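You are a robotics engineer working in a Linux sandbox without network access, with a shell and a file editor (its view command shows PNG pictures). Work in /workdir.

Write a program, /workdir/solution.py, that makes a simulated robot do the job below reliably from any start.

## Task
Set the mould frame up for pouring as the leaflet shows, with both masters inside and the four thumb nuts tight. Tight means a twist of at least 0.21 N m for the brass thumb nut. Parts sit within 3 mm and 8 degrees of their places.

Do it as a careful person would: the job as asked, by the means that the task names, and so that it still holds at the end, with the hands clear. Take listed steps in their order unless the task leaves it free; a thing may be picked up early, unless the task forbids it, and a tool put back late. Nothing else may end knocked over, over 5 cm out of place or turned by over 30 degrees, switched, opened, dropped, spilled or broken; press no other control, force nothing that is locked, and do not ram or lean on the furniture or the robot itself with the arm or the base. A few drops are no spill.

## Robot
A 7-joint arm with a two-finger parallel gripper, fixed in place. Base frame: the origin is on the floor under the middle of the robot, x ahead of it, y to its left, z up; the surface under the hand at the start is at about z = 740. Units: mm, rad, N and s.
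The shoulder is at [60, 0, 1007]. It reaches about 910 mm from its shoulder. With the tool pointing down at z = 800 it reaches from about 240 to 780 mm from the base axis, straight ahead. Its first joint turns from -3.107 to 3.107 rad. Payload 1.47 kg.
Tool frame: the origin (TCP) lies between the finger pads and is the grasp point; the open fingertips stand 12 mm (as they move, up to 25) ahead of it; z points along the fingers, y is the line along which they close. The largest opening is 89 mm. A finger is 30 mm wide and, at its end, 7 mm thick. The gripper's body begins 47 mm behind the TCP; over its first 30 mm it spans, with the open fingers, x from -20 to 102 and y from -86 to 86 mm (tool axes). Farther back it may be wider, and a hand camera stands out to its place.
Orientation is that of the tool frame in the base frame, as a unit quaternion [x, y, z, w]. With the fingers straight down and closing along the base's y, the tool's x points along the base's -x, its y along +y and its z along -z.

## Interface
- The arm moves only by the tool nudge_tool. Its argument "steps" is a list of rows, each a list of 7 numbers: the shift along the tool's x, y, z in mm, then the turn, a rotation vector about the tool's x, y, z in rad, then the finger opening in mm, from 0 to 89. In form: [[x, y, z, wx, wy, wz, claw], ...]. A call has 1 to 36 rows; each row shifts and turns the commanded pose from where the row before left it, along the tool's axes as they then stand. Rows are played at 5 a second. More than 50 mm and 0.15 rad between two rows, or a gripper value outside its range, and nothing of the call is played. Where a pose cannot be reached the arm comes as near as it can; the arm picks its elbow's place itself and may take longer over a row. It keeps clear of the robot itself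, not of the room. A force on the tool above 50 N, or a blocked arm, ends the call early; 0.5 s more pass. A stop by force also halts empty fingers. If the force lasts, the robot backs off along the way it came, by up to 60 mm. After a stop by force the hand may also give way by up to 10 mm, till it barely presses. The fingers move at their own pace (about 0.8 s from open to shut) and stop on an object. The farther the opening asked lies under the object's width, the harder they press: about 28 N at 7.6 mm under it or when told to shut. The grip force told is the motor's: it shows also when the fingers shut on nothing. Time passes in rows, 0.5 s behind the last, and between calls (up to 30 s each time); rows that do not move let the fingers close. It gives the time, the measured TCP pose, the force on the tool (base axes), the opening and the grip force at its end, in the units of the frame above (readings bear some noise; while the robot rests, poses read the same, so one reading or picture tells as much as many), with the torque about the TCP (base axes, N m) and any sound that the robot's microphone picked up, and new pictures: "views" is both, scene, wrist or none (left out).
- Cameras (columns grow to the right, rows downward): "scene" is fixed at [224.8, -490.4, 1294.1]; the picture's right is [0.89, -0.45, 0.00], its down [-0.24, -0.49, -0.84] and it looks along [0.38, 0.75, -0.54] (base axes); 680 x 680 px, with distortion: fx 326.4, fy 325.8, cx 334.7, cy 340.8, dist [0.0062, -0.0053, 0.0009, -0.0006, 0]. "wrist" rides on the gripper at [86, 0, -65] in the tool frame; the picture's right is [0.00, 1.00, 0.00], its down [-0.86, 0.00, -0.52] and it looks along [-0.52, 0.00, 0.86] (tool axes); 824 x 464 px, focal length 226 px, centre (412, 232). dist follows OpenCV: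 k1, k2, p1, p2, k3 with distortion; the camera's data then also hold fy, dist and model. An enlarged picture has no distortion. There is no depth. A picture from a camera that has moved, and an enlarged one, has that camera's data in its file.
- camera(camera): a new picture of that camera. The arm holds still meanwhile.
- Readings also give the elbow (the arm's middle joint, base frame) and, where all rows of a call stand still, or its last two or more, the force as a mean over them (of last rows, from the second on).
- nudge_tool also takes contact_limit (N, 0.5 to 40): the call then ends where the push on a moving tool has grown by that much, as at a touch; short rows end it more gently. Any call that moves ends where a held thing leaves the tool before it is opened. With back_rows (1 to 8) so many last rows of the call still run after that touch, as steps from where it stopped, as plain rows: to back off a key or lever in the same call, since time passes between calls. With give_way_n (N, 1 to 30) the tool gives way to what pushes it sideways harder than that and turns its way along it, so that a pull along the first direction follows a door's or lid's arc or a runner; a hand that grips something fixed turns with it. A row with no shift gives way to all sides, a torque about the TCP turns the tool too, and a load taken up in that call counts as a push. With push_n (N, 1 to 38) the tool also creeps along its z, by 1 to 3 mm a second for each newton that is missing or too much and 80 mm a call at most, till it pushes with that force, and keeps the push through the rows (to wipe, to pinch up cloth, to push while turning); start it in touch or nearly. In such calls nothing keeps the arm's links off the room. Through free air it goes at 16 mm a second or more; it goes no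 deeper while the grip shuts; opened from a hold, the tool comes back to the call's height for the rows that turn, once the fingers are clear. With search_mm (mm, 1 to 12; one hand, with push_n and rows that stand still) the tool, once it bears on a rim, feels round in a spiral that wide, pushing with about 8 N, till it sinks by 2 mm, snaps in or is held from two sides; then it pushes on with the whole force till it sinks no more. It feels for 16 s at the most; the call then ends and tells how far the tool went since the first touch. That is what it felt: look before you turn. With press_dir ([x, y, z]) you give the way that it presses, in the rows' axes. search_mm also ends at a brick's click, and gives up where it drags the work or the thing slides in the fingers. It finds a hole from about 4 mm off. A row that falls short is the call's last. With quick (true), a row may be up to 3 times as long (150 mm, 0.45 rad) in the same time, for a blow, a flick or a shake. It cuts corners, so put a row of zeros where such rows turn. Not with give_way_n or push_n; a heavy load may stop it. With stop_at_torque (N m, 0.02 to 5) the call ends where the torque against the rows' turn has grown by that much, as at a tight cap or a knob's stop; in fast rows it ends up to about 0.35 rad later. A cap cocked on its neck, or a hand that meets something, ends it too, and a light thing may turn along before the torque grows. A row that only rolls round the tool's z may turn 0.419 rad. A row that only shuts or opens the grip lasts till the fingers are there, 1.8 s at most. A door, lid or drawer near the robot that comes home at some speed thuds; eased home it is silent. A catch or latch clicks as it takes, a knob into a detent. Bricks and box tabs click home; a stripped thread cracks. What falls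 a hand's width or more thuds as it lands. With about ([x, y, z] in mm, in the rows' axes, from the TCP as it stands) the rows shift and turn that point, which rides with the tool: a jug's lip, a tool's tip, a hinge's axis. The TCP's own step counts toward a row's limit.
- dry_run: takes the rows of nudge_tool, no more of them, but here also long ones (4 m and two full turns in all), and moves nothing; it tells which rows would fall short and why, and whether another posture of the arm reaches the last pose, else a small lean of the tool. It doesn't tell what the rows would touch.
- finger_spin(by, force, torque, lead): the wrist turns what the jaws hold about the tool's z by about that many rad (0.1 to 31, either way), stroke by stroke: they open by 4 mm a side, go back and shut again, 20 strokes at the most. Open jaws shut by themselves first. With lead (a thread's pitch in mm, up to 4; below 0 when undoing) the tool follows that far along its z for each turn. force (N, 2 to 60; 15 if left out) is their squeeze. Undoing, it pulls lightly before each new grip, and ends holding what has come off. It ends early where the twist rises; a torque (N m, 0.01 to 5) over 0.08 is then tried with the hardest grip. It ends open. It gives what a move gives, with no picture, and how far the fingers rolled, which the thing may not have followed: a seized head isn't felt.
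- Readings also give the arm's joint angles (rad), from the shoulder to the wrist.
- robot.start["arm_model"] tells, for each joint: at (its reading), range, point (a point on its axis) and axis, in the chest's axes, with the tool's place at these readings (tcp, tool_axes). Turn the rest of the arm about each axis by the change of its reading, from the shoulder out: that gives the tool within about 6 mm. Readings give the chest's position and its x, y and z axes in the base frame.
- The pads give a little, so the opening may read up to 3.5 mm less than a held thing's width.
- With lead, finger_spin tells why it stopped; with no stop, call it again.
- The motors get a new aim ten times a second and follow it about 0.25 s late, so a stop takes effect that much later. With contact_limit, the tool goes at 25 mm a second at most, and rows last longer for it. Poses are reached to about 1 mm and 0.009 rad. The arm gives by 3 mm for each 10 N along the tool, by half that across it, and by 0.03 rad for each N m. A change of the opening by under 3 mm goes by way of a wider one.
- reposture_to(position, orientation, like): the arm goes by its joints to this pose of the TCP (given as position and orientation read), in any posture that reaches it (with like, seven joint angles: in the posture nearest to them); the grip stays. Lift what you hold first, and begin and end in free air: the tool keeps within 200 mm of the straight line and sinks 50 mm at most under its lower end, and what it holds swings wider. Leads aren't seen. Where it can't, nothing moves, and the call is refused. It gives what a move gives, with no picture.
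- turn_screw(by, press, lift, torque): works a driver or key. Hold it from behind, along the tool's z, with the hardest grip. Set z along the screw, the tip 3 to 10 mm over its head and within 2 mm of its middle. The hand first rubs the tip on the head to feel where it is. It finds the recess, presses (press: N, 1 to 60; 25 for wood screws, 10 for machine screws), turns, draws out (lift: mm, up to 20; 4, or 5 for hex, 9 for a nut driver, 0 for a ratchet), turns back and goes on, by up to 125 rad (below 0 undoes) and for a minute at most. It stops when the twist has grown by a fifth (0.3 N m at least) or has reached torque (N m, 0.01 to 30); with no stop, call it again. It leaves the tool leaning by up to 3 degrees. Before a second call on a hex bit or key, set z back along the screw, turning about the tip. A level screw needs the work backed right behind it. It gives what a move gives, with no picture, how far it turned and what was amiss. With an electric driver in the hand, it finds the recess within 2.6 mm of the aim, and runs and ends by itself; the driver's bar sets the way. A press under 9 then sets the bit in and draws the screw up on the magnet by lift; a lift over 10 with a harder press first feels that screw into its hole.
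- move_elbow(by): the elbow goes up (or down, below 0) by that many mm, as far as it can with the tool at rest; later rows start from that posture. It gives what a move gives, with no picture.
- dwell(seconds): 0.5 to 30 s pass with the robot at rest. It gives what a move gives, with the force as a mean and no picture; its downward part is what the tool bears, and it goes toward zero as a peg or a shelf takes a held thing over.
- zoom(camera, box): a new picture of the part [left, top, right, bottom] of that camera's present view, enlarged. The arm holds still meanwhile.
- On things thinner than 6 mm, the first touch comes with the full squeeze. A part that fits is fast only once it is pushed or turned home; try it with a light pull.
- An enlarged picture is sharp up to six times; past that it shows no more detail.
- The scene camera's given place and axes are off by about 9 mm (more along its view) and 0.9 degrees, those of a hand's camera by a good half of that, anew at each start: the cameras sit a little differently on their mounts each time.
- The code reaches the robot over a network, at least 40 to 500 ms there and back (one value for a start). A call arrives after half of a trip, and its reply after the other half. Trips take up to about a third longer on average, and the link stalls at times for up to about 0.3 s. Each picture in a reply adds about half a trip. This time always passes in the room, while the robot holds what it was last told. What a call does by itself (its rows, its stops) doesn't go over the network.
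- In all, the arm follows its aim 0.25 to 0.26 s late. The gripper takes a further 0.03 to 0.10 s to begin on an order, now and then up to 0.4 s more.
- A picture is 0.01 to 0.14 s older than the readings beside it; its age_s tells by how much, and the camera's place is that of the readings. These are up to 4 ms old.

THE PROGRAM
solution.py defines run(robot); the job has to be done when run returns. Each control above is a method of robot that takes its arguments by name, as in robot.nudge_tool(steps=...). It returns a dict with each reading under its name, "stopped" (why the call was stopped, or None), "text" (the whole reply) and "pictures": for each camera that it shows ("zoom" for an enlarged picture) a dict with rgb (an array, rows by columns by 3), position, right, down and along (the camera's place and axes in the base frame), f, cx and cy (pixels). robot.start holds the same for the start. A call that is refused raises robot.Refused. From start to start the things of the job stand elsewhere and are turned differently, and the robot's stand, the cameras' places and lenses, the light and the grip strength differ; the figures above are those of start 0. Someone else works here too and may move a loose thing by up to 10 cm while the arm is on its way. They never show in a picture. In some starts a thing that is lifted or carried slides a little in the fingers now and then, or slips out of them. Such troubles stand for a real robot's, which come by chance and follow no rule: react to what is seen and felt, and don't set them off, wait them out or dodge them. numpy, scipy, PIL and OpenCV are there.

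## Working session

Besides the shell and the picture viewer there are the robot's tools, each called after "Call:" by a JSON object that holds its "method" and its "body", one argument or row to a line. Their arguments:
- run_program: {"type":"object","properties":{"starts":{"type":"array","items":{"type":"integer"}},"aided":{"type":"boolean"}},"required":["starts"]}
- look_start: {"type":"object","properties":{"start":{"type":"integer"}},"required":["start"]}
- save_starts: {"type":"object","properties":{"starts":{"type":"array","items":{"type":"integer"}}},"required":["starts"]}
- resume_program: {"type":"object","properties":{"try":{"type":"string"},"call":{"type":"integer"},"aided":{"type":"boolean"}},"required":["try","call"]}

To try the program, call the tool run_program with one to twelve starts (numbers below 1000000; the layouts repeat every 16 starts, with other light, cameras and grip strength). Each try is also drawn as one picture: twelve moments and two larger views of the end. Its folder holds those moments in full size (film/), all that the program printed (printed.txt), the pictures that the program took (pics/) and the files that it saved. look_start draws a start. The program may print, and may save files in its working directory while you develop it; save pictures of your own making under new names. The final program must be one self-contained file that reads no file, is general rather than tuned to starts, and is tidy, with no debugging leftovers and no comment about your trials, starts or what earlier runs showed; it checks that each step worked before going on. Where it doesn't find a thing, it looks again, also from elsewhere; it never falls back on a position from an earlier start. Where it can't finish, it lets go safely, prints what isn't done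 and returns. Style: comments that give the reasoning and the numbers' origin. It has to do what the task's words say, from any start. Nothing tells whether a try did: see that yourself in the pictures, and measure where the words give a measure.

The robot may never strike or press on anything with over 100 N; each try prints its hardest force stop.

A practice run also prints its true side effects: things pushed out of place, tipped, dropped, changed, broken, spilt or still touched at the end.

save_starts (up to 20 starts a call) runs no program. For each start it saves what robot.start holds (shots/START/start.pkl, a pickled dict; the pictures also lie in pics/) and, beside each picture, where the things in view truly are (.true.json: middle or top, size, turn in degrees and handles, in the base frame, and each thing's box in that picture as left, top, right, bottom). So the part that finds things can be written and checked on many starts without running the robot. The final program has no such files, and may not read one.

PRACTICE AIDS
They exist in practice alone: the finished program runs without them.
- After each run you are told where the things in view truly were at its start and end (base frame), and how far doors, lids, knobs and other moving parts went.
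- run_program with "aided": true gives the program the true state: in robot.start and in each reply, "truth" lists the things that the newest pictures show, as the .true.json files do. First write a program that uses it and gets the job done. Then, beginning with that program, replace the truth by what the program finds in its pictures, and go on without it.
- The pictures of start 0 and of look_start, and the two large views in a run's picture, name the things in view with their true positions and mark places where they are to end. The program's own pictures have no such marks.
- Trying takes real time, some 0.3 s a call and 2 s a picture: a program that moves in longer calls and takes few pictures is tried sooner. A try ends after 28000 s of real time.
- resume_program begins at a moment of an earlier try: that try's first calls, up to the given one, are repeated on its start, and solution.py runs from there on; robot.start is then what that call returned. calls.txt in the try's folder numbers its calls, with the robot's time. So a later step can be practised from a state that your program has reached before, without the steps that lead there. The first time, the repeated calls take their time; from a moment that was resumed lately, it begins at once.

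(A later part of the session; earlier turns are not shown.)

```bash
cd /workdir; cat dev/src/d_view.py dev/src/e_fit.py
```

```text
# ---------------------------------------------------------------------------------------------------------------------
# The wrist camera
# ---------------------------------------------------------------------------------------------------------------------

# The camera in the tool frame as the robot's data give it. Its true seat is found anew at each start.
NOMINAL_MOUNT = Pose([86.26, 0, -64.6], turn(-Y * np.arctan2(0.5169, 0.856)) @ turn(Z * np.pi / 2))


class View:
    """One wrist picture, with the tool's pose and the fingers' opening at that moment."""

    def __init__(self, eye, picture, tool, opening):
        self.eye, self.tool, self.opening = eye, tool, opening
        self.rgb = picture["rgb"]
        self.f = picture["f"]
        self.centre = np.array([picture["cx"], picture["cy"]]) - 0.5  # cx and cy count from the first pixel's corner
        self.size = np.array(self.rgb.shape[1::-1])
        axes = np.column_stack([picture["right"], picture["down"], picture["along"]])
        self.told = Pose(picture["position"], Rotation.from_matrix(axes).as_matrix()) @ NOMINAL_MOUNT.inv()
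        self.axes = turn(turn_vector(tool.R @ self.told.R.T) / 2) @ self.told.R

    @property
    def hand(self):
        """The tool's pose as the mean of the arm's reading and the camera's data, whose noises are independent."""
        return Pose((self.told.p - self.eye.offset + self.tool.p) / 2, self.axes)

    @property
    def camera(self):
        return self.hand @ self.eye.mount

    def project(self, points, camera=None):
        seen = (camera or self.camera).inv()(points)
        return seen[..., :2] / np.maximum(seen[..., 2:], 1.0) * self.f + self.centre

    def rays(self, pixels):
        flat = (np.asarray(pixels, float) - self.centre) / self.f
        return unit(np.concatenate([flat, np.ones_like(flat[..., :1])], -1) @ self.camera.R.T)

    def shows(self, points, border=3):
        """Which points are in the picture and not behind the gripper."""
        pixels = self.project(points)
        shown = ((pixels > border) & (pixels < self.size - 1 - border)).all(-1)
        in_tool = self.hand.inv()(points[shown])
        shown[shown] = ~gripper_solid(round(self.opening)).hides(self.eye.mount.p, in_tool, 0.6)
        return shown

    @property
    def open_part(self):
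        """A mask of the pixels that the gripper leaves free."""
        mask = np.ones(self.rgb.shape[:2], np.uint8)
        for piece in gripper_solid(round(self.opening)).pieces:
            cv2.fillConvexPoly(mask, cv2.convexHull(self.project(piece, self.eye.mount).astype(np.int32)), 0)
        return cv2.erode(mask, np.ones((5, 5)))

    def colours(self, pixels, blur=0.7):
        """The picture's colours at these pixels (an array of rows by columns by 2), freed of the colour cast."""
        image = cv2.GaussianBlur(self.rgb.astype(np.float32), (0, 0), blur)
        pixels = pixels.astype(np.float32)
        sampled = cv2.remap(image, pixels[..., 0], pixels[..., 1], cv2.INTER_LINEAR, borderMode=cv2.BORDER_REPLICATE)
        return sampled * self.eye.gains.astype(np.float32)


class Eye:
    """Takes wrist pictures and holds what is learnt about the camera."""

    def __init__(self, arm):
        self.arm = arm
        self.mount = NOMINAL_MOUNT
        self.gains = np.ones(3)
        self.offset = np.zeros(3)  # the camera's data and the arm's readings differ by a constant of about 1 mm
        self.offsets = []
        self.wide = self.view(arm.robot.start["pictures"]["wrist"])

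    def view(self, picture):
        view = View(self, picture, self.arm.tool, self.arm.width)
        self.offsets.append(view.told.p - view.tool.p)
        self.offset = np.median(self.offsets, axis=0)
        return view

    def look(self, at=None):
        """A wide picture, or the largest enlargement that holds all the points given."""
        self.arm.rest()
        if at is None:
            return self.view(self.arm.robot.camera(camera="wrist")["pictures"]["wrist"])
        size = self.wide.size
        pixels = np.clip(self.wide.project(at, self.arm.tool @ self.mount), 0, size)
        low, high = pixels.min(0), pixels.max(0)
        span = size * np.clip(((high - low) / size).max(), 1 / 6, 0.95)  # past six times there is no more detail
        corner = np.clip((low + high - span) / 2, 0, size - span)
        reply = self.arm.robot.zoom(camera="wrist", box=[float(v) for v in (*corner, *(corner + span))])
        return self.view(reply["pictures"]["zoom"])

    def aimed(self, target, yaw, tilt, distance, off_axis=0.0):
        """The tool's pose from which the target is this far away and off_axis (rad) above the picture's middle."""
        R = tool_axes(yaw, tilt)
        return Pose(target - R @ self.mount(distance * np.array([0, -np.sin(off_axis), np.cos(off_axis)])), R)


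# ---------------------------------------------------------------------------------------------------------------------
# Fitting a thing's outline to pictures
# ---------------------------------------------------------------------------------------------------------------------

def silhouette(solid, view, pose, count=140):
    """Points on the solid's outline in this view (in the solid's frame) and the outward normals in the picture."""
    flat = [view.project(pose(piece)) for piece in solid.pieces]
    loops = [cv2.convexHull(pixels.astype(np.float32), returnPoints=False)[:, 0] for pixels in flat]
    sides = [np.roll(pixels[loop], -1, 0) - pixels[loop] for pixels, loop in zip(flat, loops)]
    outward = [unit(side[:, ::-1] * (1, -1)) for side in sides]
    spacing = max(2.0, 2 * np.ptp(np.concatenate(flat), axis=0).sum() / count)
    points, normals = [], []
    for i, (piece, loop) in enumerate(zip(solid.pieces, loops)):
        run_up = np.r_[0, np.cumsum(norm(sides[i]))]
        place = np.interp(np.arange(spacing / 2, run_up[-1], spacing), run_up, np.arange(len(run_up)))
        k, share = place.astype(int), place[:, None] % 1
        found = piece[loop[k]] * (1 - share) + piece[np.roll(loop, -1)[k]] * share
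        beside = view.project(pose(found)) + 1.5 * outward[i][k]
        free = np.ones(len(k), bool)
        for j in range(len(loops)):
            if j != i:
                free &= ((beside[:, None] - flat[j][loops[j]]) * outward[j]).sum(2).max(1) > 0
        points.append(found[free])
        normals.append(outward[i][k][free])
    return np.concatenate(points), np.concatenate(normals)


def face_edges(rim, view, pose):
    """The edges of a top face: points, outward normals in the picture, and whether a side wall shows beyond each."""
    points, outward, depth = rim
    pixels = view.project(pose(points))
    normals = unit(view.project(pose(points + 0.1 * np.cross(Z, outward))) - pixels)[:, ::-1] * (1, -1)
    normals *= np.sign(((view.project(pose(points + 0.1 * outward)) - pixels) * normals).sum(1))[:, None]
    wall = ((view.project(pose(points - Z * depth)) - pixels) * normals).sum(1)
    clear = (wall < 0.5) | (wall > 3)  # a thinner strip of wall would blur two edges into one
    return points[clear], normals[clear], wall[clear] > 3


class Trace:
    """How much the picture looks like the thing's edge, along lines across each point of its expected outline."""

    def __init__(self, kind, view, pose, reach, hiders=()):
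        # At a grazing angle a top face mirrors the room and loses its colour.
        grazing = kind.likeness and unit(view.camera.p - pose.p) @ pose.R[:, 2] < 0.55
        if kind.rim is not None and not grazing:
            points, normals, walled = face_edges(kind.rim, view, pose)
        else:
            points, normals = silhouette(kind.solid, view, pose, kind.samples)
            walled = np.zeros(len(points), bool)
        self.view, self.expected = view, len(points)
        camera = view.camera
        shown = view.shows(pose(points))
        for solid, place in hiders:
            back = place.inv()
            shown[shown] = ~solid.hides(back(camera.p), (back @ pose)(points[shown]), 0.3)
        self.points, self.normals, walled = points[shown], normals[shown], walled[shown]
        self.pixels = view.project(pose(self.points))
        self.scale = view.f / max(camera.inv()(pose(kind.solid.middle))[2], 40.0)  # pixels for each mm
        self.half = int(2 * np.clip(reach * self.scale, 4, 200))  # the lines are sampled at half pixels
        self.strength = np.zeros((0, 2 * self.half + 1))
        if len(self.points):
            steps = np.arange(-self.half - 6, self.half + 7) / 2
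            colours = view.colours(self.pixels[:, None] + self.normals[:, None] * steps[:, None])
            inner, outer = colours[:, 4:-8], colours[:, 8:-4]
            change = np.where(walled[:, None], (inner - outer).mean(2), norm(inner - outer) / 1.5)
            change = np.maximum(change, 0) / ((inner + outer).mean(2) / 2 + 20)
            self.change, self.strength = change, change / (change + 0.06)
            if kind.likeness:
                like = kind.likeness(colours)
                self.strength *= like[:, :-12] * np.where(walled[:, None], 1, 1 - kind.distinct * like[:, 12:])

    def offsets(self, pose, camera=None):
        return ((self.view.project(pose(self.points), camera) - self.pixels) * self.normals).sum(1)

    def snap(self, pose, window):
        """Picks, on each line, the best edge within window mm of where this pose puts it."""
        steps = np.arange(-self.half, self.half + 1) / 2
        self.edge, self.weight = np.zeros(len(self.points)), np.zeros(len(self.points))
        if len(self.points):
            away = (steps - self.offsets(pose)[:, None]) / max(window * self.scale, 2.0)
            c = self.change
            peaks = (c[:, 1:-1] >= c[:, :-2]) & (c[:, 1:-1] > c[:, 2:])
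            score = (self.strength * np.sqrt(c) * np.maximum(1 - away ** 2 / 2, 0))[:, 1:-1] * peaks
            row, k = np.arange(len(c)), score.argmax(1) + 1
            before, at, after = c[row, k - 1], c[row, k], c[row, k + 1]
            self.edge = steps[k] + 0.25 * (after - before) / np.maximum(2 * at - before - after, 1e-6)
            self.weight = np.clip((self.strength[row, k] - 0.25) / 0.3, 0, 1) * (score.max(1) > 0)

    def misses(self, pose, camera=None):
        """How far the picked edges are from the pose's outline, in units of what a good fit leaves."""
        return (self.offsets(pose, camera) - self.edge) / np.hypot(0.6, 0.12 * self.scale)


def search_lines(traces, slopes):
    """The change of pose, in units of its spread, that puts most of the outline on edges: a shrinking random search."""
    generator = np.random.default_rng(0)
    free = slopes[0].shape[1]
    tries = np.r_[np.zeros((1, free)), generator.uniform(-2.2, 2.2, (1499, free))]
    for size in (0.5, 0.25, 0.12, 0.06, 0.03):
        score = -0.004 * (tries ** 2).sum(1) * sum(len(slope) for slope in slopes)
        for trace, slope in zip(traces, slopes):
            if len(slope):
                width = 2 * int(np.median(norm(slope)) * size * 0.7) + 3
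                soft = cv2.blur(cv2.dilate(trace.strength.astype(np.float32), np.ones((1, width))), (width, 1))
                k = np.clip((tries @ slope.T * 2 + trace.half + 0.5).astype(int), 0, 2 * trace.half)
                score += soft[np.arange(len(slope)), k].sum(1)
        best = tries[np.argsort(-score)[:20]]
        tries = np.r_[best, np.repeat(best, 30, 0) + generator.normal(0, size / 2, (600, free))]
    return best[0]


class Fit:
    """A thing's pose from its outline in one or more views.

    spread is how far the guess may be off along and about the given axes (0: not at all), turning about pivot.
    quality is the share of the visible outline that lies on edges, seen the share of the outline that is visible.
    """

    def __init__(self, kind, views, guess, spread, axes=np.eye(3), pivot=None, hiders=(), shifts=None):
        spread = np.array(spread, float)
        basis = np.diag(spread)[spread > 0]
        pivot = guess(kind.solid.middle) if pivot is None else pivot

        def posed(change):
            move = change @ basis
            return guess.turned(axes @ move[3:], pivot).shifted((axes if shifts is None else shifts) @ move[:3])

        change, steps = np.zeros(len(basis)), 0.01 * np.eye(len(basis))
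        reach = 2.5 * (spread[:3].max() + spread[3:].max() * norm(guess(kind.solid.corners) - pivot).max())
        traces = [Trace(kind, view, guess, reach, hiders) for view in views]
        if len(basis):
            change = search_lines(traces, [np.array([t.offsets(posed(s)) * 100 for s in steps]).T for t in traces])
        for window in (0.5 + 0.05 * reach, 0.5, 0.35):
            traces = [Trace(kind, view, posed(change), 1.5 * window, hiders) for view in views]
            for trace in traces:
                trace.snap(posed(change), window)
            weight = np.concatenate([trace.weight for trace in traces])
            misses = np.array([np.concatenate([trace.misses(posed(change + s)) for trace in traces])
                               for s in [0, *steps]])
            slope, step = (misses[1:] - misses[0]).T * 100, np.zeros(len(basis))
            for _ in range(8):
                # Neighbouring points share their errors, so that five of them count as one.
                trust = 0.2 * weight / (1 + (misses[0] + slope @ step) ** 2)
                step = -np.linalg.solve(slope.T * trust @ slope + np.eye(len(basis)), slope.T * trust @ misses[0] + change)
            change = change + step
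        self.kind, self.pose, self.traces, self.camera = kind, posed(change), traces, views[0].camera
        self.seen = len(weight) / max(sum(trace.expected for trace in traces), 1)
        self.quality = float(((abs(misses[0] + slope @ step) < 2) & (weight > 0.3)).sum() / max(len(weight), 12))


def top_view(view, centre, half, step=1.0):
    """The picture laid on the level plane through centre, as rows of y and columns of x, and where it shows it."""
    ticks = np.arange(-half, half + step / 2, step)
    points = centre + ticks[None, :, None] * X + ticks[:, None, None] * Y
    pixels = view.project(points)
    shown = cv2.remap(view.open_part, *pixels.astype(np.float32).transpose(2, 0, 1), cv2.INTER_NEAREST) > 0
    shrink = step * view.f / norm(view.camera.p - centre)
    return view.colours(pixels, max(0.5, 0.4 * shrink)), shown


def best_match(image, step, pattern, half, yaws):
    """Where and how turned the pattern (a function of points) best matches a top view: score, shift and yaw."""
    ticks = np.arange(-int(half / step), int(half / step) + 1) * step
    points = ticks[None, :, None] * X + ticks[:, None, None] * Y
    found = []
    for yaw in yaws:
        scores = cv2.matchTemplate(image.astype(np.float32), pattern(points @ turn(Z * yaw)).astype(np.float32),
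                                   cv2.TM_CCOEFF_NORMED)
        row, column = np.unravel_index(scores.argmax(), scores.shape)
        middle = (len(scores) - 1) / 2
        found.append((scores.max(), np.array([column - middle, row - middle, 0]) * step, yaw))
    return max(found, key=lambda match: match[0])
```

```bash
cd /workdir; cat dev/src/f_find.py
```

```text
# ---------------------------------------------------------------------------------------------------------------------
# Finding the base, and calibrating the camera on it
# ---------------------------------------------------------------------------------------------------------------------

def on_floor(points):
    x, y = abs(points[..., 0]), abs(points[..., 1])
    inside = (x < 53.4) & (y < 46.9) | (x < 61.9) & (y < 38.4)
    for hole_x, hole_y, radius in FLOOR_HOLES:
        inside &= norm(points[..., :2] - (hole_x, hole_y)) > radius
    return inside


def spot_base(view, near, within, depth_error=0.0):
    """Finds the base by its olive floor, which is greener than the bare metal and the mat round it."""
    image, shown = top_view(view, near + Z * FLOOR_TOP, within + 80, 2.5)
    red, blue = chroma(image)
    green = -red - blue
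    green -= np.median(green[shown]) if shown.any() else 0
    # The top plate and the walls are far greener than the floor, and would drown it.
    green = np.where(shown & (green < 0.3) & (red > -0.2), np.maximum(green, -0.05), 0)
    green += np.random.default_rng(0).normal(0, 0.02, green.shape)  # so that blank patches match nothing
    _, shift, yaw = best_match(green, 2.5, on_floor, 75, np.arange(0, 180, 5) * DEG)
    tilt = depth_error / 1000
    fits = [Fit(FLOOR, [view], upright(near + shift, yaw + flip), (2, 2, depth_error, tilt, tilt, 0.03),
                shifts=np.column_stack([X, Y, unit(view.camera.p - near - shift)])) for flip in (0, np.pi)]
    return max(fits, key=lambda fit: fit.quality)


def calibrate(eye, fits):
    """The camera's mount and the base's pose that agree best with the floor's edges in all these views.

    Each view's pose may be off by its own noise, about 0.1 mm and 0.6 mrad. The mount is told to be off by a few mm
    and half a degree, more along the view; the table is told to be at about z = 740.
    """
    base, traces = fits[-1].pose, [fit.traces[0] for fit in fits]
    spread = np.r_[5, 5, 15, 0.01, 0.01, 0.01, 50, 50, 2, 0.5, np.tile([0.1] * 3 + [0.0006] * 3, len(traces))]

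    def unpack(values):
        v = values * spread
        mount = NOMINAL_MOUNT @ Pose(v[:3], turn(v[3:6]))
        place = upright(np.r_[base.p[:2], TABLE] + v[6:9], base.yaw + v[9])
        return mount, place, [Pose(e[:3], turn(e[3:])) for e in v[10:].reshape(-1, 6)]

    def misses(values, i):
        mount, place, noise = unpack(values)
        return traces[i].misses(place, traces[i].view.hand @ noise[i] @ mount)

    trusts = [0.5 * t.weight / (1 + t.misses(fit.pose, fit.camera) ** 2) for t, fit in zip(traces, fits)]
    values, steps = np.zeros(len(spread)), 1e-3 * np.eye(len(spread))
    for _ in range(4):
        matrix, vector = np.eye(len(values)), values.copy()
        for i, trust in enumerate(trusts):
            own = np.r_[0:10, 10 + 6 * i:16 + 6 * i]
            miss = misses(values, i)
            slope = np.array([misses(values + steps[k], i) - miss for k in own]) * 1e3
            matrix[np.ix_(own, own)] += slope * trust @ slope.T
            vector[own] += slope * trust @ miss
        values -= np.linalg.solve(matrix, vector)
    eye.mount, place, _ = unpack(values)
    return place, np.sqrt(np.mean(values[10:] ** 2))


def crossings(view_a, pixels_a, view_b, pixels_b):
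    """Where the rays through matched pixels of two views meet, for the pairs that do meet at a good angle."""
    a, b, between = view_a.rays(pixels_a), view_b.rays(pixels_b), view_b.camera.p - view_a.camera.p
    across = np.cross(a, b)
    sine = np.maximum(norm(across), 1e-6)
    depth = (np.cross(between, b) * across).sum(1) / sine ** 2
    return (view_a.camera.p + a * depth[:, None])[(abs(across @ between) < 1.5 * sine) & (sine > 0.15) & (depth > 0)]


def spot_leaflet(views):
    """The leaflet's stand (origin mid-foot, x toward its back), from the sloping plane that its print lies in."""
    sift = cv2.SIFT_create(contrastThreshold=0.02)
    marks = [(view, *sift.detectAndCompute(cv2.cvtColor(view.rgb, cv2.COLOR_RGB2GRAY), view.open_part))
             for view in views]
    points = [np.zeros((0, 3))]
    for (a, spots_a, looks_a), (b, spots_b, looks_b) in itertools.combinations(marks, 2):
        if min(len(spots_a), len(spots_b)) > 2:
            pairs = [best for best, second in cv2.BFMatcher().knnMatch(looks_a, looks_b, k=2)
                     if best.distance < 0.75 * second.distance]
            if pairs:
                points.append(crossings(a, [spots_a[m.queryIdx].pt for m in pairs],
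                                        b, [spots_b[m.trainIdx].pt for m in pairs]))
    points = np.concatenate(points)
    points = points[(points[:, 2] > TABLE + 30) & (points[:, 2] < TABLE + 280)]
    if len(points) < 40:
        return None
    # For the right heading all printed points lead down the slope to one foot line.
    yaws = np.arange(-180, 180, 0.5) * DEG
    feet = np.array([level(yaw) for yaw in yaws]) @ points.T - (points[:, 2] - TABLE) / np.tan(LEAFLET_SLOPE)
    counts = np.array([np.histogram(row, 500, (0, 1500))[0] for row in feet])
    row, column = np.unravel_index((counts[:, 1:] + counts[:, :-1]).argmax(), (len(yaws), 499))
    printed = abs(feet[row] - 3 * (column + 1)) < 4
    if printed.sum() < 40:
        return None
    side = np.percentile(points[printed] @ level(yaws[row] + np.pi / 2), (1, 99)).mean()
    guess = upright(Z * TABLE, yaws[row]) @ Pose((np.median(feet[row, printed]), side, 0))
    board = Pose(R=turn(-Y * LEAFLET_SLOPE))
    fit = Fit(LEAFLET_BOARD, views, guess @ board, (1, 30, 0, 0, 0, 0.005), guess.R)
    return fit.pose @ board.inv()


def paper_colour(views, leaflet):
    """The colour of the leaflet's white paper, which takes up most of its area."""
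    board = leaflet @ Pose(R=turn(-Y * LEAFLET_SLOPE))
    points = board([(x, y, 0) for x in range(20, 200, 9) for y in range(-190, 190, 9)])
    colours = [view.colours(view.project(points[None]))[0, view.shows(points)] for view in views]
    return np.percentile(np.concatenate(colours), 60, axis=0)


def cover(view, things, above=0):
    """For each pixel, how high the highest of these things is that shows in it, or 0.

    Of the leaflet only the part above the given height counts.
    """
    heights, back = np.zeros(view.rgb.shape[:2], np.float32), view.camera.inv()
    pieces = [thing.pose(piece) for thing in things
              for piece in ([LEAFLET.skin[LEAFLET.skin[:, 2] >= above]] if thing.kind is LEAFLET
                            else thing.kind.solid.pieces)]
    for piece in sorted(pieces, key=lambda corners: corners[:, 2].max()):
        pixels = view.project(piece[back(piece)[:, 2] > 10])
        if len(pixels):
            cv2.fillConvexPoly(heights, cv2.convexHull(pixels.astype(np.int32)), piece[:, 2].max())
    return heights


def likely_spots(kind, heights, views, leaflet, known=(), above=0, step=3.0):
    """Spots over which, at these heights, the views agree on a patch of the thing's colour and size; best first.

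    Known things are left out, and so is the leaflet above some height, as it shows pictures of all the parts.
    """
    depths, sides = np.arange(-340, 200, step), np.arange(-560, 560, step)
    grid = leaflet.pose(depths[:, None, None] * X + sides[None, :, None] * Y)
    sums = np.zeros((len(heights), *grid.shape[:2], 2))
    for view in views:
        free = view.open_part * (cover(view, [leaflet, *known], above) == 0)
        layers = np.dstack([kind.mark_likeness(view.rgb * view.eye.gains) * free, free]).astype(np.float32)
        for total, height in zip(sums, heights):
            total += cv2.remap(layers, view.project(grid + Z * height).astype(np.float32), None, cv2.INTER_LINEAR)
    share = (sums[..., 0] / np.maximum(sums[..., 1], min(len(views), 1.5))).min(0)
    size = kind.solid.size[0] / 2 / step
    patch = cv2.GaussianBlur(share, (0, 0), 0.4 * size) - cv2.GaussianBlur(share, (0, 0), 1.8 * size)
    peaks = (patch > 0.12) & (patch == cv2.dilate(patch, np.ones((2 * int(size) + 1,) * 2)))
    return grid[peaks][np.argsort(-patch[peaks])]


def fit_standing(kind, views, spot, spread, hiders=()):
    """The best fit of the thing standing near this spot, turned any way. A shadow may have pulled the spot aside."""
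    yaws, twist = (np.arange(0, kind.period, 0.27), 0.08) if kind.period else ([0.0], 0)
    fits = [Fit(kind, views, upright(spot, yaw), (spread, spread, 0, 0, 0, twist), hiders=hiders) for yaw in yaws]
    best = max(fits, key=lambda fit: fit.quality)
    if 0.25 < best.quality < 0.7:
        fits += [Fit(kind, views, upright(best.pose.p, yaw), (2 * spread, 2 * spread, 0, 0, 0, twist), hiders=hiders)
                 for yaw in yaws]
    return max(fits, key=lambda fit: fit.quality)


def likely_poses(kind, views, spot, half, things, most=6):
    """Poses within half of the spot, any way up, in which the part shows its colour to all the views.

    A few hundred random poses each climb to their best fit in a grid that holds how well the views agree.
    """
    step = np.clip(kind.width / 12, 1.5, 2.5)
    corner = np.r_[spot[:2] - half, TABLE - step]
    counts = (np.array([2 * half, 2 * half, 150]) / step).astype(int)
    grid = corner + np.indices(counts).reshape(3, -1, counts[2]).transpose(1, 2, 0) * step
    agreed, twins = 0, [thing for thing in things if thing.kind.likeness is kind.likeness]
    for view in views:
        layers = np.dstack([kind.likeness(cv2.GaussianBlur(view.rgb, (0, 0), 1) * view.eye.gains),
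                            cover(view, things), view.open_part * (cover(view, twins) == 0)]).astype(np.float32)
        like, top, free = cv2.split(cv2.remap(layers, view.project(grid).astype(np.float32), None, cv2.INTER_NEAREST))
        agreed += np.where((free > 0) & (top < grid[..., 2] + 2), like, 0.35 + 0.25 * like) / len(views)
    agreed = np.pad(agreed.reshape(counts)[1:-1, 1:-1, 1:-1] ** 3, 1)
    generator = np.random.default_rng(0)
    skin = generator.permutation(kind.skin)[:150] - kind.solid.middle

    def score(middles, turns):
        cells = (middles[:, None] + skin @ turns.as_matrix().transpose(0, 2, 1) - corner) / step
        return agreed[tuple(np.clip((cells + 0.5).astype(int), 0, counts - 1).T)].mean(0)

    odds = agreed.ravel() ** 3
    middles = grid.reshape(-1, 3)[generator.choice(odds.size, 8000, p=odds / odds.sum())]
    turns = Rotation.from_quat(generator.normal(size=(8000, 4)))
    best = np.argsort(-score(middles, turns))[:200]
    for size in np.geomspace(0.3, 0.015, 30):
        parents, jitter = np.repeat(best, 12), generator.normal(0, size, (2, 2400, 3))
        jitter[:, ::12] = 0
        middles = middles[parents] + jitter[0] * norm(skin).mean() * 0.7
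        turns = Rotation.from_rotvec(jitter[1]) * turns[parents]
        scores = score(middles, turns)
        best = np.arange(0, 2400, 12) + scores.reshape(-1, 12).argmax(1)
    poses = []
    for i in best[np.argsort(-scores[best])]:
        pose = kind.centred(middles[i], turns[i].as_matrix())
        apart = [abs(kind.solid.distances((other.inv() @ pose)(skin + kind.solid.middle))).max() for other in poses]
        if len(poses) < most and scores[i] > 0.15 and min(apart, default=np.inf) > 0.2 * norm(skin).mean():
            poses.append(pose)
            DBG('     likely', pose(kind.solid.middle).round(), round(pose.lean / DEG), round(scores[i], 2))
    return poses


def gap_under(points, things):
    return min([points[:, 2].min() - TABLE] + [thing.distances(points).min() for thing in things])


def landed(kind, pose, things):
    """The pose let down onto what lies under it. A rod, which is under 3 mm deep anywhere, may pass through it."""
    skin = pose(kind.skin[::3])
    fall = next(fall for fall in itertools.count(-8) if gap_under(skin - Z * fall, things) < -3)
    return pose.shifted(Z * (3.5 - fall))


def fit_fallen(kind, views, spot, half, things, last=None):
    """The best fit of a part that has dropped near this spot, however it has come to rest; None if there is none.

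    last is the pose in which it was last known.
    """
    hiders = [(thing.kind.solid, thing.pose) for thing in things]
    twins = [thing for thing in things if thing.kind.likeness is kind.likeness]
    tilt = (3 if kind.period else 5) / norm(kind.solid.size)

    def refined(pose, size):
        return Fit(kind, views, pose, size * np.r_[1, 1, 1, tilt, tilt, tilt * bool(kind.period)], pose.R, hiders=hiders)

    def in_stances(pose):
        return [kind.centred(pose(kind.solid.middle), toppled(pose.R, stance)) for stance in kind.stances]

    def merit(fit):
        """A part has to rest on something, can't be sunk into anything, and can't be one that is known already."""
        skin = fit.pose(kind.skin)
        known = any(np.mean(twin.distances(skin) < 1.5) > 0.3 for twin in twins)
        rests = np.interp(gap_under(skin, things), (-14, -5, 3, 8), (0, 1, 1, 0))
        return fit.quality * ramp(fit.seen, 0.1, 0.4) * rests * (not known)

    poses = likely_poses(kind, views, spot, half, things)
    seeds = poses[:2] + ([last] if last and norm((last.p - spot)[:2]) < half else [])
    if poses and not kind.period:  # the colour alone doesn't tell which way a stubby, round part points
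        poses += [kind.centred(poses[0](kind.solid.middle), turn(Z * 2.4 * k) @ turn(X * np.arccos(up)))
                  for k, up in enumerate(np.linspace(-1, 1, 32))]
    poses += [landed(kind, pose, things) for seed in seeds for pose in in_stances(seed)]
    if not poses:
        return None
    for size, keep in ((1.5, 6), (1, 3), (0.5, 1)):
        fits = sorted((refined(pose, size) for pose in poses), key=merit)[-keep:]
        poses = [fit.pose for fit in fits]
        DBG('     fits', *[(f.pose(kind.solid.middle).round(), round(f.pose.lean / DEG), round(merit(f), 2)) for f in fits[::-1][:3]])
    # One that is within a few degrees of a stance most likely has exactly that.
    fits += [Fit(kind, views, pose, (0.5, 0.5, 0.5, 0, 0, tilt / 2), hiders=hiders) for pose in in_stances(poses[0])
             if pose.R[2] @ poses[0].R[2] > np.cos(6 * DEG)]
    best = fits[-1] if merit(fits[-1]) > merit(fits[0]) - 0.03 else fits[0]
    DBG('   examined', kind.name, spot.round(), best.pose(kind.solid.middle).round(1), round(best.pose.lean / DEG), round(merit(best), 2), round(best.quality, 2), round(best.seen, 2))
    return best if merit(best) > kind.good + 0.15 else None  # among so many poses, a shadow reaches the usual quality


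def nearest_views(views, point, leaflet, most=4):
    """The views that show this point from nearest by."""
    back = leaflet.inv()
    showing = [view for view in views if view.shows(point[None], 10)[0]
               and not LEAFLET.solid.hides(back(view.camera.p), back(point[None]))[0]]
    return sorted(showing, key=lambda view: norm(view.camera.p - point))[:most]


def on_plate(points):
    x, y = abs(points[..., 0]), abs(points[..., 1])
    return (x < 78) & (y < 63) & ~((x > 12) & (x < 52) & (y < 37))


def spot_plate(views, near, hiders=()):
    """The top plate, lying near this spot on its cradle or on the table."""
    fits = []
    for height in (CRADLE.height, 0):
        image, shown = top_view(views[0], near + Z * (height + PLATE.height), 190, 2.5)
        _, shift, yaw = best_match(PLATE.likeness(image) * shown, 2.5, on_plate, 105, np.arange(0, 180, 4) * DEG)
        fits.append(Fit(PLATE, views, upright(near + Z * height + shift, yaw), (2, 2, 0, 0, 0, 0.03), hiders=hiders))
    return max(fits, key=lambda fit: fit.quality)


def on_rack(points):
    x, y = points[..., 0], points[..., 1]
    return (abs(x) < 44.5) & (abs(y) < 70.5) & (abs(y[..., None] - RACK_SLOTS).min(-1) > 3)


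def spot_rack(view, near):
    """The rack and the walls that stand in it, from straight above, where the walls don't hide each other."""
    image, shown = top_view(view, near + Z * RACK.height, 150, 1.5)
    score, shift, yaw = best_match(WOOD(image) * shown, 1.5, on_rack, 90, np.arange(0, 180, 2) * DEG)
    DBG('rack', round(score, 2), shift.round(), yaw / DEG)
    if score < 0.45:
        return []
    things = [Thing(RACK, upright(near + shift, yaw))]
    for slot in RACK_SLOTS:
        pose = things[0].pose @ Pose((0, slot, RACK_FLOOR))
        for kind in (LONG_WALL, SHORT_WALL):
            # Seen from above, the top corners of a wall stand out over the mat, clear of the rack.
            ends = pose([(side * (kind.radius - inset), 0, 57) for side in (-1, 1) for inset in (3, 5, 7)])
            if acrylic(view.colours(view.project(ends[None]))).mean() > 0.4:
                things.append(Thing(kind, pose))
                break
    return things
```

```bash
cd /workdir; cat dev/src/g_plan.py
```

```text
# ---------------------------------------------------------------------------------------------------------------------
# Planning grips and ways that keep clear of everything
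# ---------------------------------------------------------------------------------------------------------------------

CRUISE = TABLE + ROD_TOP + 24  # nothing but the leaflet is higher than a nut on the tip of a rod
LAST_DROPS = np.array([6.5, 12, 6.5])  # by stance: how high over the table a part may be let go, if the pads are lower
# Points of a pad that may take a part: how far off its middle line, how far from its tip, and a cost.
PAD_POINTS = [(0, 12, 0), (0, 4.5, 0.2), (-10, 4.5, 0.3), (10, 4.5, 0.3), (-12, 3.5, 0.6), (12, 3.5, 0.6),
              (0, 2, 1), (-13.5, 1.5, 1.5), (13.5, 1.5, 1.5)]

Grip = collections.namedtuple("Grip", "pose tool width opening")  # the poses are the part's and the tool's


class Hand:
    """The room that the hand takes up at some opening, with the thing it holds if any."""

    def __init__(self, opening, load=None):
        boxes = gripper_boxes(opening)
        if load:
            boxes.append((Pose(load.middle, load.pose.R), load.kind.solid.size / 2))
        self.axes = np.float32([frame.R for frame, _ in boxes]).transpose(2, 0, 1).copy()
        self.middles = np.float32([frame.p @ frame.R for frame, _ in boxes]).T[..., None].copy()
        self.halves = np.float32([half for _, half in boxes]).T[..., None].copy()
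        self.corners = np.concatenate([frame(box(*half)) for frame, half in boxes])

    def distances(self, points):
        beyond = abs(self.axes @ np.float32(points.T) - self.middles) - self.halves  # by axis, box and point
        return np.sqrt((np.maximum(beyond, 0) ** 2).sum(0).min(0))

    def raised(self, tool, height=CRUISE):
        """The tool lifted till all of the hand is above this height."""
        return tool.shifted(Z * max(0, height - tool(self.corners)[:, 2].min()))


class Obstacles:
    """The things to keep clear of, as points on their surfaces."""

    def __init__(self, things, leaflet):
        self.things, self.leaflet = things, leaflet
        self.points = [np.asfortranarray(thing.skin) for thing in things]
        self.middles = np.array([thing.middle for thing in things])
        self.radii = np.array([norm(thing.kind.solid.size) / 2 for thing in things])

    def gaps(self, hand, tool, most=25.0):
        """How near the hand or the forearm comes to the table, to the room's wall and to each thing close by."""
        corners, back, wrist = tool(hand.corners), tool.inv(), wrist_point(tool)
        gaps = [corners[:, 2].min() - TABLE, ROOM_WALL - self.leaflet.inv()(corners)[:, 0].max()]
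        low, high = corners.min(0) - most, corners.max(0) + most
        for i in np.nonzero(hand.distances(back(self.middles)) < self.radii + most)[0]:
            points = self.points[i][((self.points[i] > low) & (self.points[i] < high)).all(1)]
            gaps.append(hand.distances(back(points)).min(initial=most))
        if wrist[2] < TABLE + 250:  # only a slanting hand brings the forearm, 110 mm thick, down among things
            points, along = np.concatenate(self.points) - wrist, unit(SHOULDER - wrist)
            gaps.append(norm(points - np.clip(points @ along, 0, 250)[:, None] * along).min() - 55)
        return np.minimum(gaps, most)

    def way_out(self, hand, tool):
        """The stops from this pose up above everything: along the pads, aside from under the leaflet's board, up."""
        top, low, side = hand.raised(tool), withdrawn(tool, 35), np.sign(self.leaflet.inv()(tool.p)[1])
        if top.p[2] < low.p[2]:
            return [top]
        stand = Obstacles([Thing(LEAFLET, self.leaflet)], self.leaflet)
        in_front = self.leaflet.inv()(low(hand.corners))[:, 0].max() < 0
        for aside in (0, 10, 20, 30):
            out = low.shifted(self.leaflet.R @ (-aside, side * aside, 0))
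            if in_front or all(stand.gaps(hand, pose)[2:].min(initial=25) > 5
                               for pose in way_between(out, hand.raised(out), 15)):
                break
        return [low, out, hand.raised(out)] if norm((out.p - tool.p)[:2]) > 1.5 else [top]

    def best_of(self, choices, hand, margin=0.8, surcharge=lambda tool: 0):
        """Of (tool pose, cost) pairs, the pose that the hand can best come down to, or None; and its whole cost.

        surcharge gives a further cost that is too slow to work out for all of them.
        """
        best, least = None, np.inf
        for tool, cost in sorted(choices, key=lambda choice: choice[1]):
            if cost < least and in_reach(tool):
                gaps, roll, back = self.gaps(hand, tool), roll_used(tool), bent_back(tool)
                cost += 0.01 * roll + max(0, roll - 2.5) + max(0, norm(wrist_point(tool) - SHOULDER) - 638) / 12
                cost += 0.3 * back + (1 / np.maximum(gaps[1:], 0.1) - 1 / 25).sum()
                if (cost < least and gaps.min() > margin
                        and all(in_reach(stop) and bent_back(stop) == back for stop in self.way_out(hand, tool))
                        and all(self.gaps(hand, withdrawn(tool, up)).min() > margin for up in (10, 22, 35))):
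                    best, least = min((best, least), (tool, cost + surcharge(tool)), key=lambda choice: choice[1])
        return best, least

    def grip_for(self, part, surcharge):
        """The best grip on the part, or None; the fingers open less widely for it where there is little room.

        surcharge gives a further cost for the part's pose in the tool frame.
        """
        best, least = None, np.inf
        for slanting, pose in itertools.product((False, True), part.alike_poses()):
            for width, choices in grips_on(part.kind, pose, slanting).items() if least > slanting else ():
                for spare, extra in ((14, 0), (7, 1), (4, 2.5)):
                    tool, cost = self.best_of([(tool, cost + extra) for tool, cost in choices if cost + extra < least],
                                              Hand(width + spare), 0.8, lambda tool: surcharge(tool.inv() @ pose))
                    if cost < least:
                        best, least = Grip(pose, tool, width, width + spare), cost
        return best

    def drag_for(self, part, on_table):
        """The way for shut fingertips on top of the part that takes it farthest into the open, or None.

        A wall may be drawn by one end, and then swings about the other. A round part soon rolls out from under them.
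        """
        kind, hand, skin, drags = part.kind, Hand(SHUT), part.skin, []
        points = np.concatenate(self.points)
        others = cKDTree(points[points[:, 2] > skin[:, 2].min() + 3, :2])
        deepest = min(gap_under(skin, self.things), 0) - 1.5
        for x, way in itertools.product({0, kind.corner, -kind.corner}, np.arange(24) * 15 * DEG):
            spot, moves = part.middle + x * part.pose.R[:, 0], [Pose()]
            for length in range(5, 150 if kind.period else 26, 5):
                twist = np.arctan2(np.sign(x) * length * np.cross(part.pose.R[:, 0], level(way))[2], kind.radius + abs(x))
                moves = moves + [Pose().turned(Z * twist, spot).shifted(length * level(way))]
                there = moves[-1](skin[::3])
                if gap_under(there, self.things) < deepest or not on_table(moves[-1](part.middle)):
                    break
                room = np.minimum(others.query(there[:, :2])[0] / 16, 1)
                drags.append((room.min() + 2 * room.mean() - length / 500 - abs(x) / 500, spot, moves))
        for _, spot, moves in sorted(drags, key=lambda drag: -drag[0])[:40:3]:
            tools = []
            for yaw, tilt, aside in itertools.product(np.arange(24) * 15 * DEG, (0, 0.3, 0.6), (0, -10, 10, -15, 15)):
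                tool = Pose(spot + 90 * Z, tool_axes(yaw, tilt)) @ Pose((aside, 0, -tip_reach(SHUT)))
                for _ in range(5):  # down onto the part
                    tool = tool.shifted(-Z * hand.distances(tool.inv()(skin)).min())
                if all(in_reach(move @ tool) and self.gaps(hand, move @ tool).min() > 1 for move in moves[::-4]):
                    tools.append((tool, 2 * tilt + abs(aside) / 20))
            tool, _ = self.best_of(tools, hand)
            if tool:
                return [move @ tool for move in moves]
        return None

    def route(self, hand, start, goal):
        """A way between two raised poses: straight, or else higher or nearer to the robot, round the leaflet."""
        wanted = min(12, self.gaps(hand, start).min() - 1, self.gaps(hand, goal).min() - 1)
        ways = []
        for back, up in ((0, 0), (0, 50), (70, 30), (140, 30), (70, 120), (160, 120), (70, 200)):
            shift = Z * up - self.leaflet.R[:, 0] * back
            stops = [start, *[pose.shifted(shift) for pose in (start, goal) if up and in_reach(pose.shifted(shift))], goal]
            legs = list(zip(stops, stops[1:]))
            fine = [pose for a, b in legs for pose in way_between(a, b, 15)]
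            gap = min(self.gaps(hand, pose).min() for pose in fine)
            ways.append((gap, [pose for a, b in legs for pose in way_between(a, b)]))
            if gap > wanted:
                break
        gap, way = max(ways, key=lambda pair: pair[0])
        if gap < min(wanted, 3):
            raise Trouble("there is no clear way for the hand")
        return way


def straight_grips(kind):
    """The tool's pose in the part's frame, the width between the pads and a cost, for grips from straight above."""
    frame = upright(Z * (kind.tips + tip_reach(kind.width)), kind.across)
    return [(frame @ Pose(X * x, tool_axes(0)), kind.width, 0.05 * abs(x)) for x in (0, -6, 6)]


@functools.cache
def slanting_grips(kind):
    """The same for grips that reach farther, or pick up what has fallen over: by its sides, or else by its ends.

    They take the part with the middle of the pads or, where that would bring them too low, with a corner of them.
    Each further regrip that one makes necessary adds to its cost.
    """
    tilts = np.unique(np.outer((-DEG, DEG), (0, 12, 20, 28, 36, 45, 54, 62, 68, 80, 90, 105, 112, 118, 126, 144, 180)))
    handles = [(upright((x, 0, kind.waist), kind.across), kind.width, tilts) for x in {0, kind.corner, -kind.corner}]
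    handles += [(Pose((kind.corner, 0, kind.height / 2), np.column_stack([side * Y, side * Z, X])), kind.height,
                 tilts if kind.period else [0]) for side in (1, -1)]
    grips = []
    for handle, width, tilts in handles:
        hand = Hand(width + 4)
        for tilt, (x, depth, cost) in itertools.product(tilts, PAD_POINTS):
            grip = handle @ Pose(R=tool_axes(0, tilt)) @ Pose((x, 0, depth - tip_reach(width)))
            if hand.distances(grip.inv()(kind.skin[::2])).min() > 0:
                ups = np.array([stance[np.argmin(stance @ grip.R[:, 2])] for stance in kind.stances])
                slants = np.arccos(np.clip(-ups @ grip.R[:, 2], -1, 1))
                room = (grip(hand.corners) @ ups.T).min(0) - (kind.solid.corners @ ups.T).min(0)
                for regrips in np.nonzero((room > 1 - LAST_DROPS[:len(ups)]) & (slants < 69 * DEG))[0][:1]:
                    grips.append((grip, width, 1 + cost + 2 * slants[regrips] + 4 * regrips + (width != kind.width)))
    return grips


def grips_on(kind, pose, slanting):
    """For each width between the pads, the tool poses that hold a part with this pose, and their costs."""
    frames = [pose @ upright((0, 0, 0), yaw) for yaw in kind.turns((3 if slanting else 10) * DEG)]
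    hands = {width: Hand(width + 4) for width in (kind.width, kind.height)}
    choices = {width: [] for width in hands}
    for grip, width, cost in slanting_grips(kind) if slanting else straight_grips(kind):
        for tool in (frame @ grip for frame in frames if frame.R[2] @ grip.R[:, 2] < -0.35):
            least = max(0, TABLE + 1 - tool(hands[width].corners)[:, 2].min())
            choices[width] += [(tool.shifted(Z * lift), cost + 0.4 * lift + abs(tool.R[2, 1]))
                               for lift in (least, least + 2.5) if lift < (min(3.6, kind.girth / 3) if slanting else 5.5)]
    return choices
```

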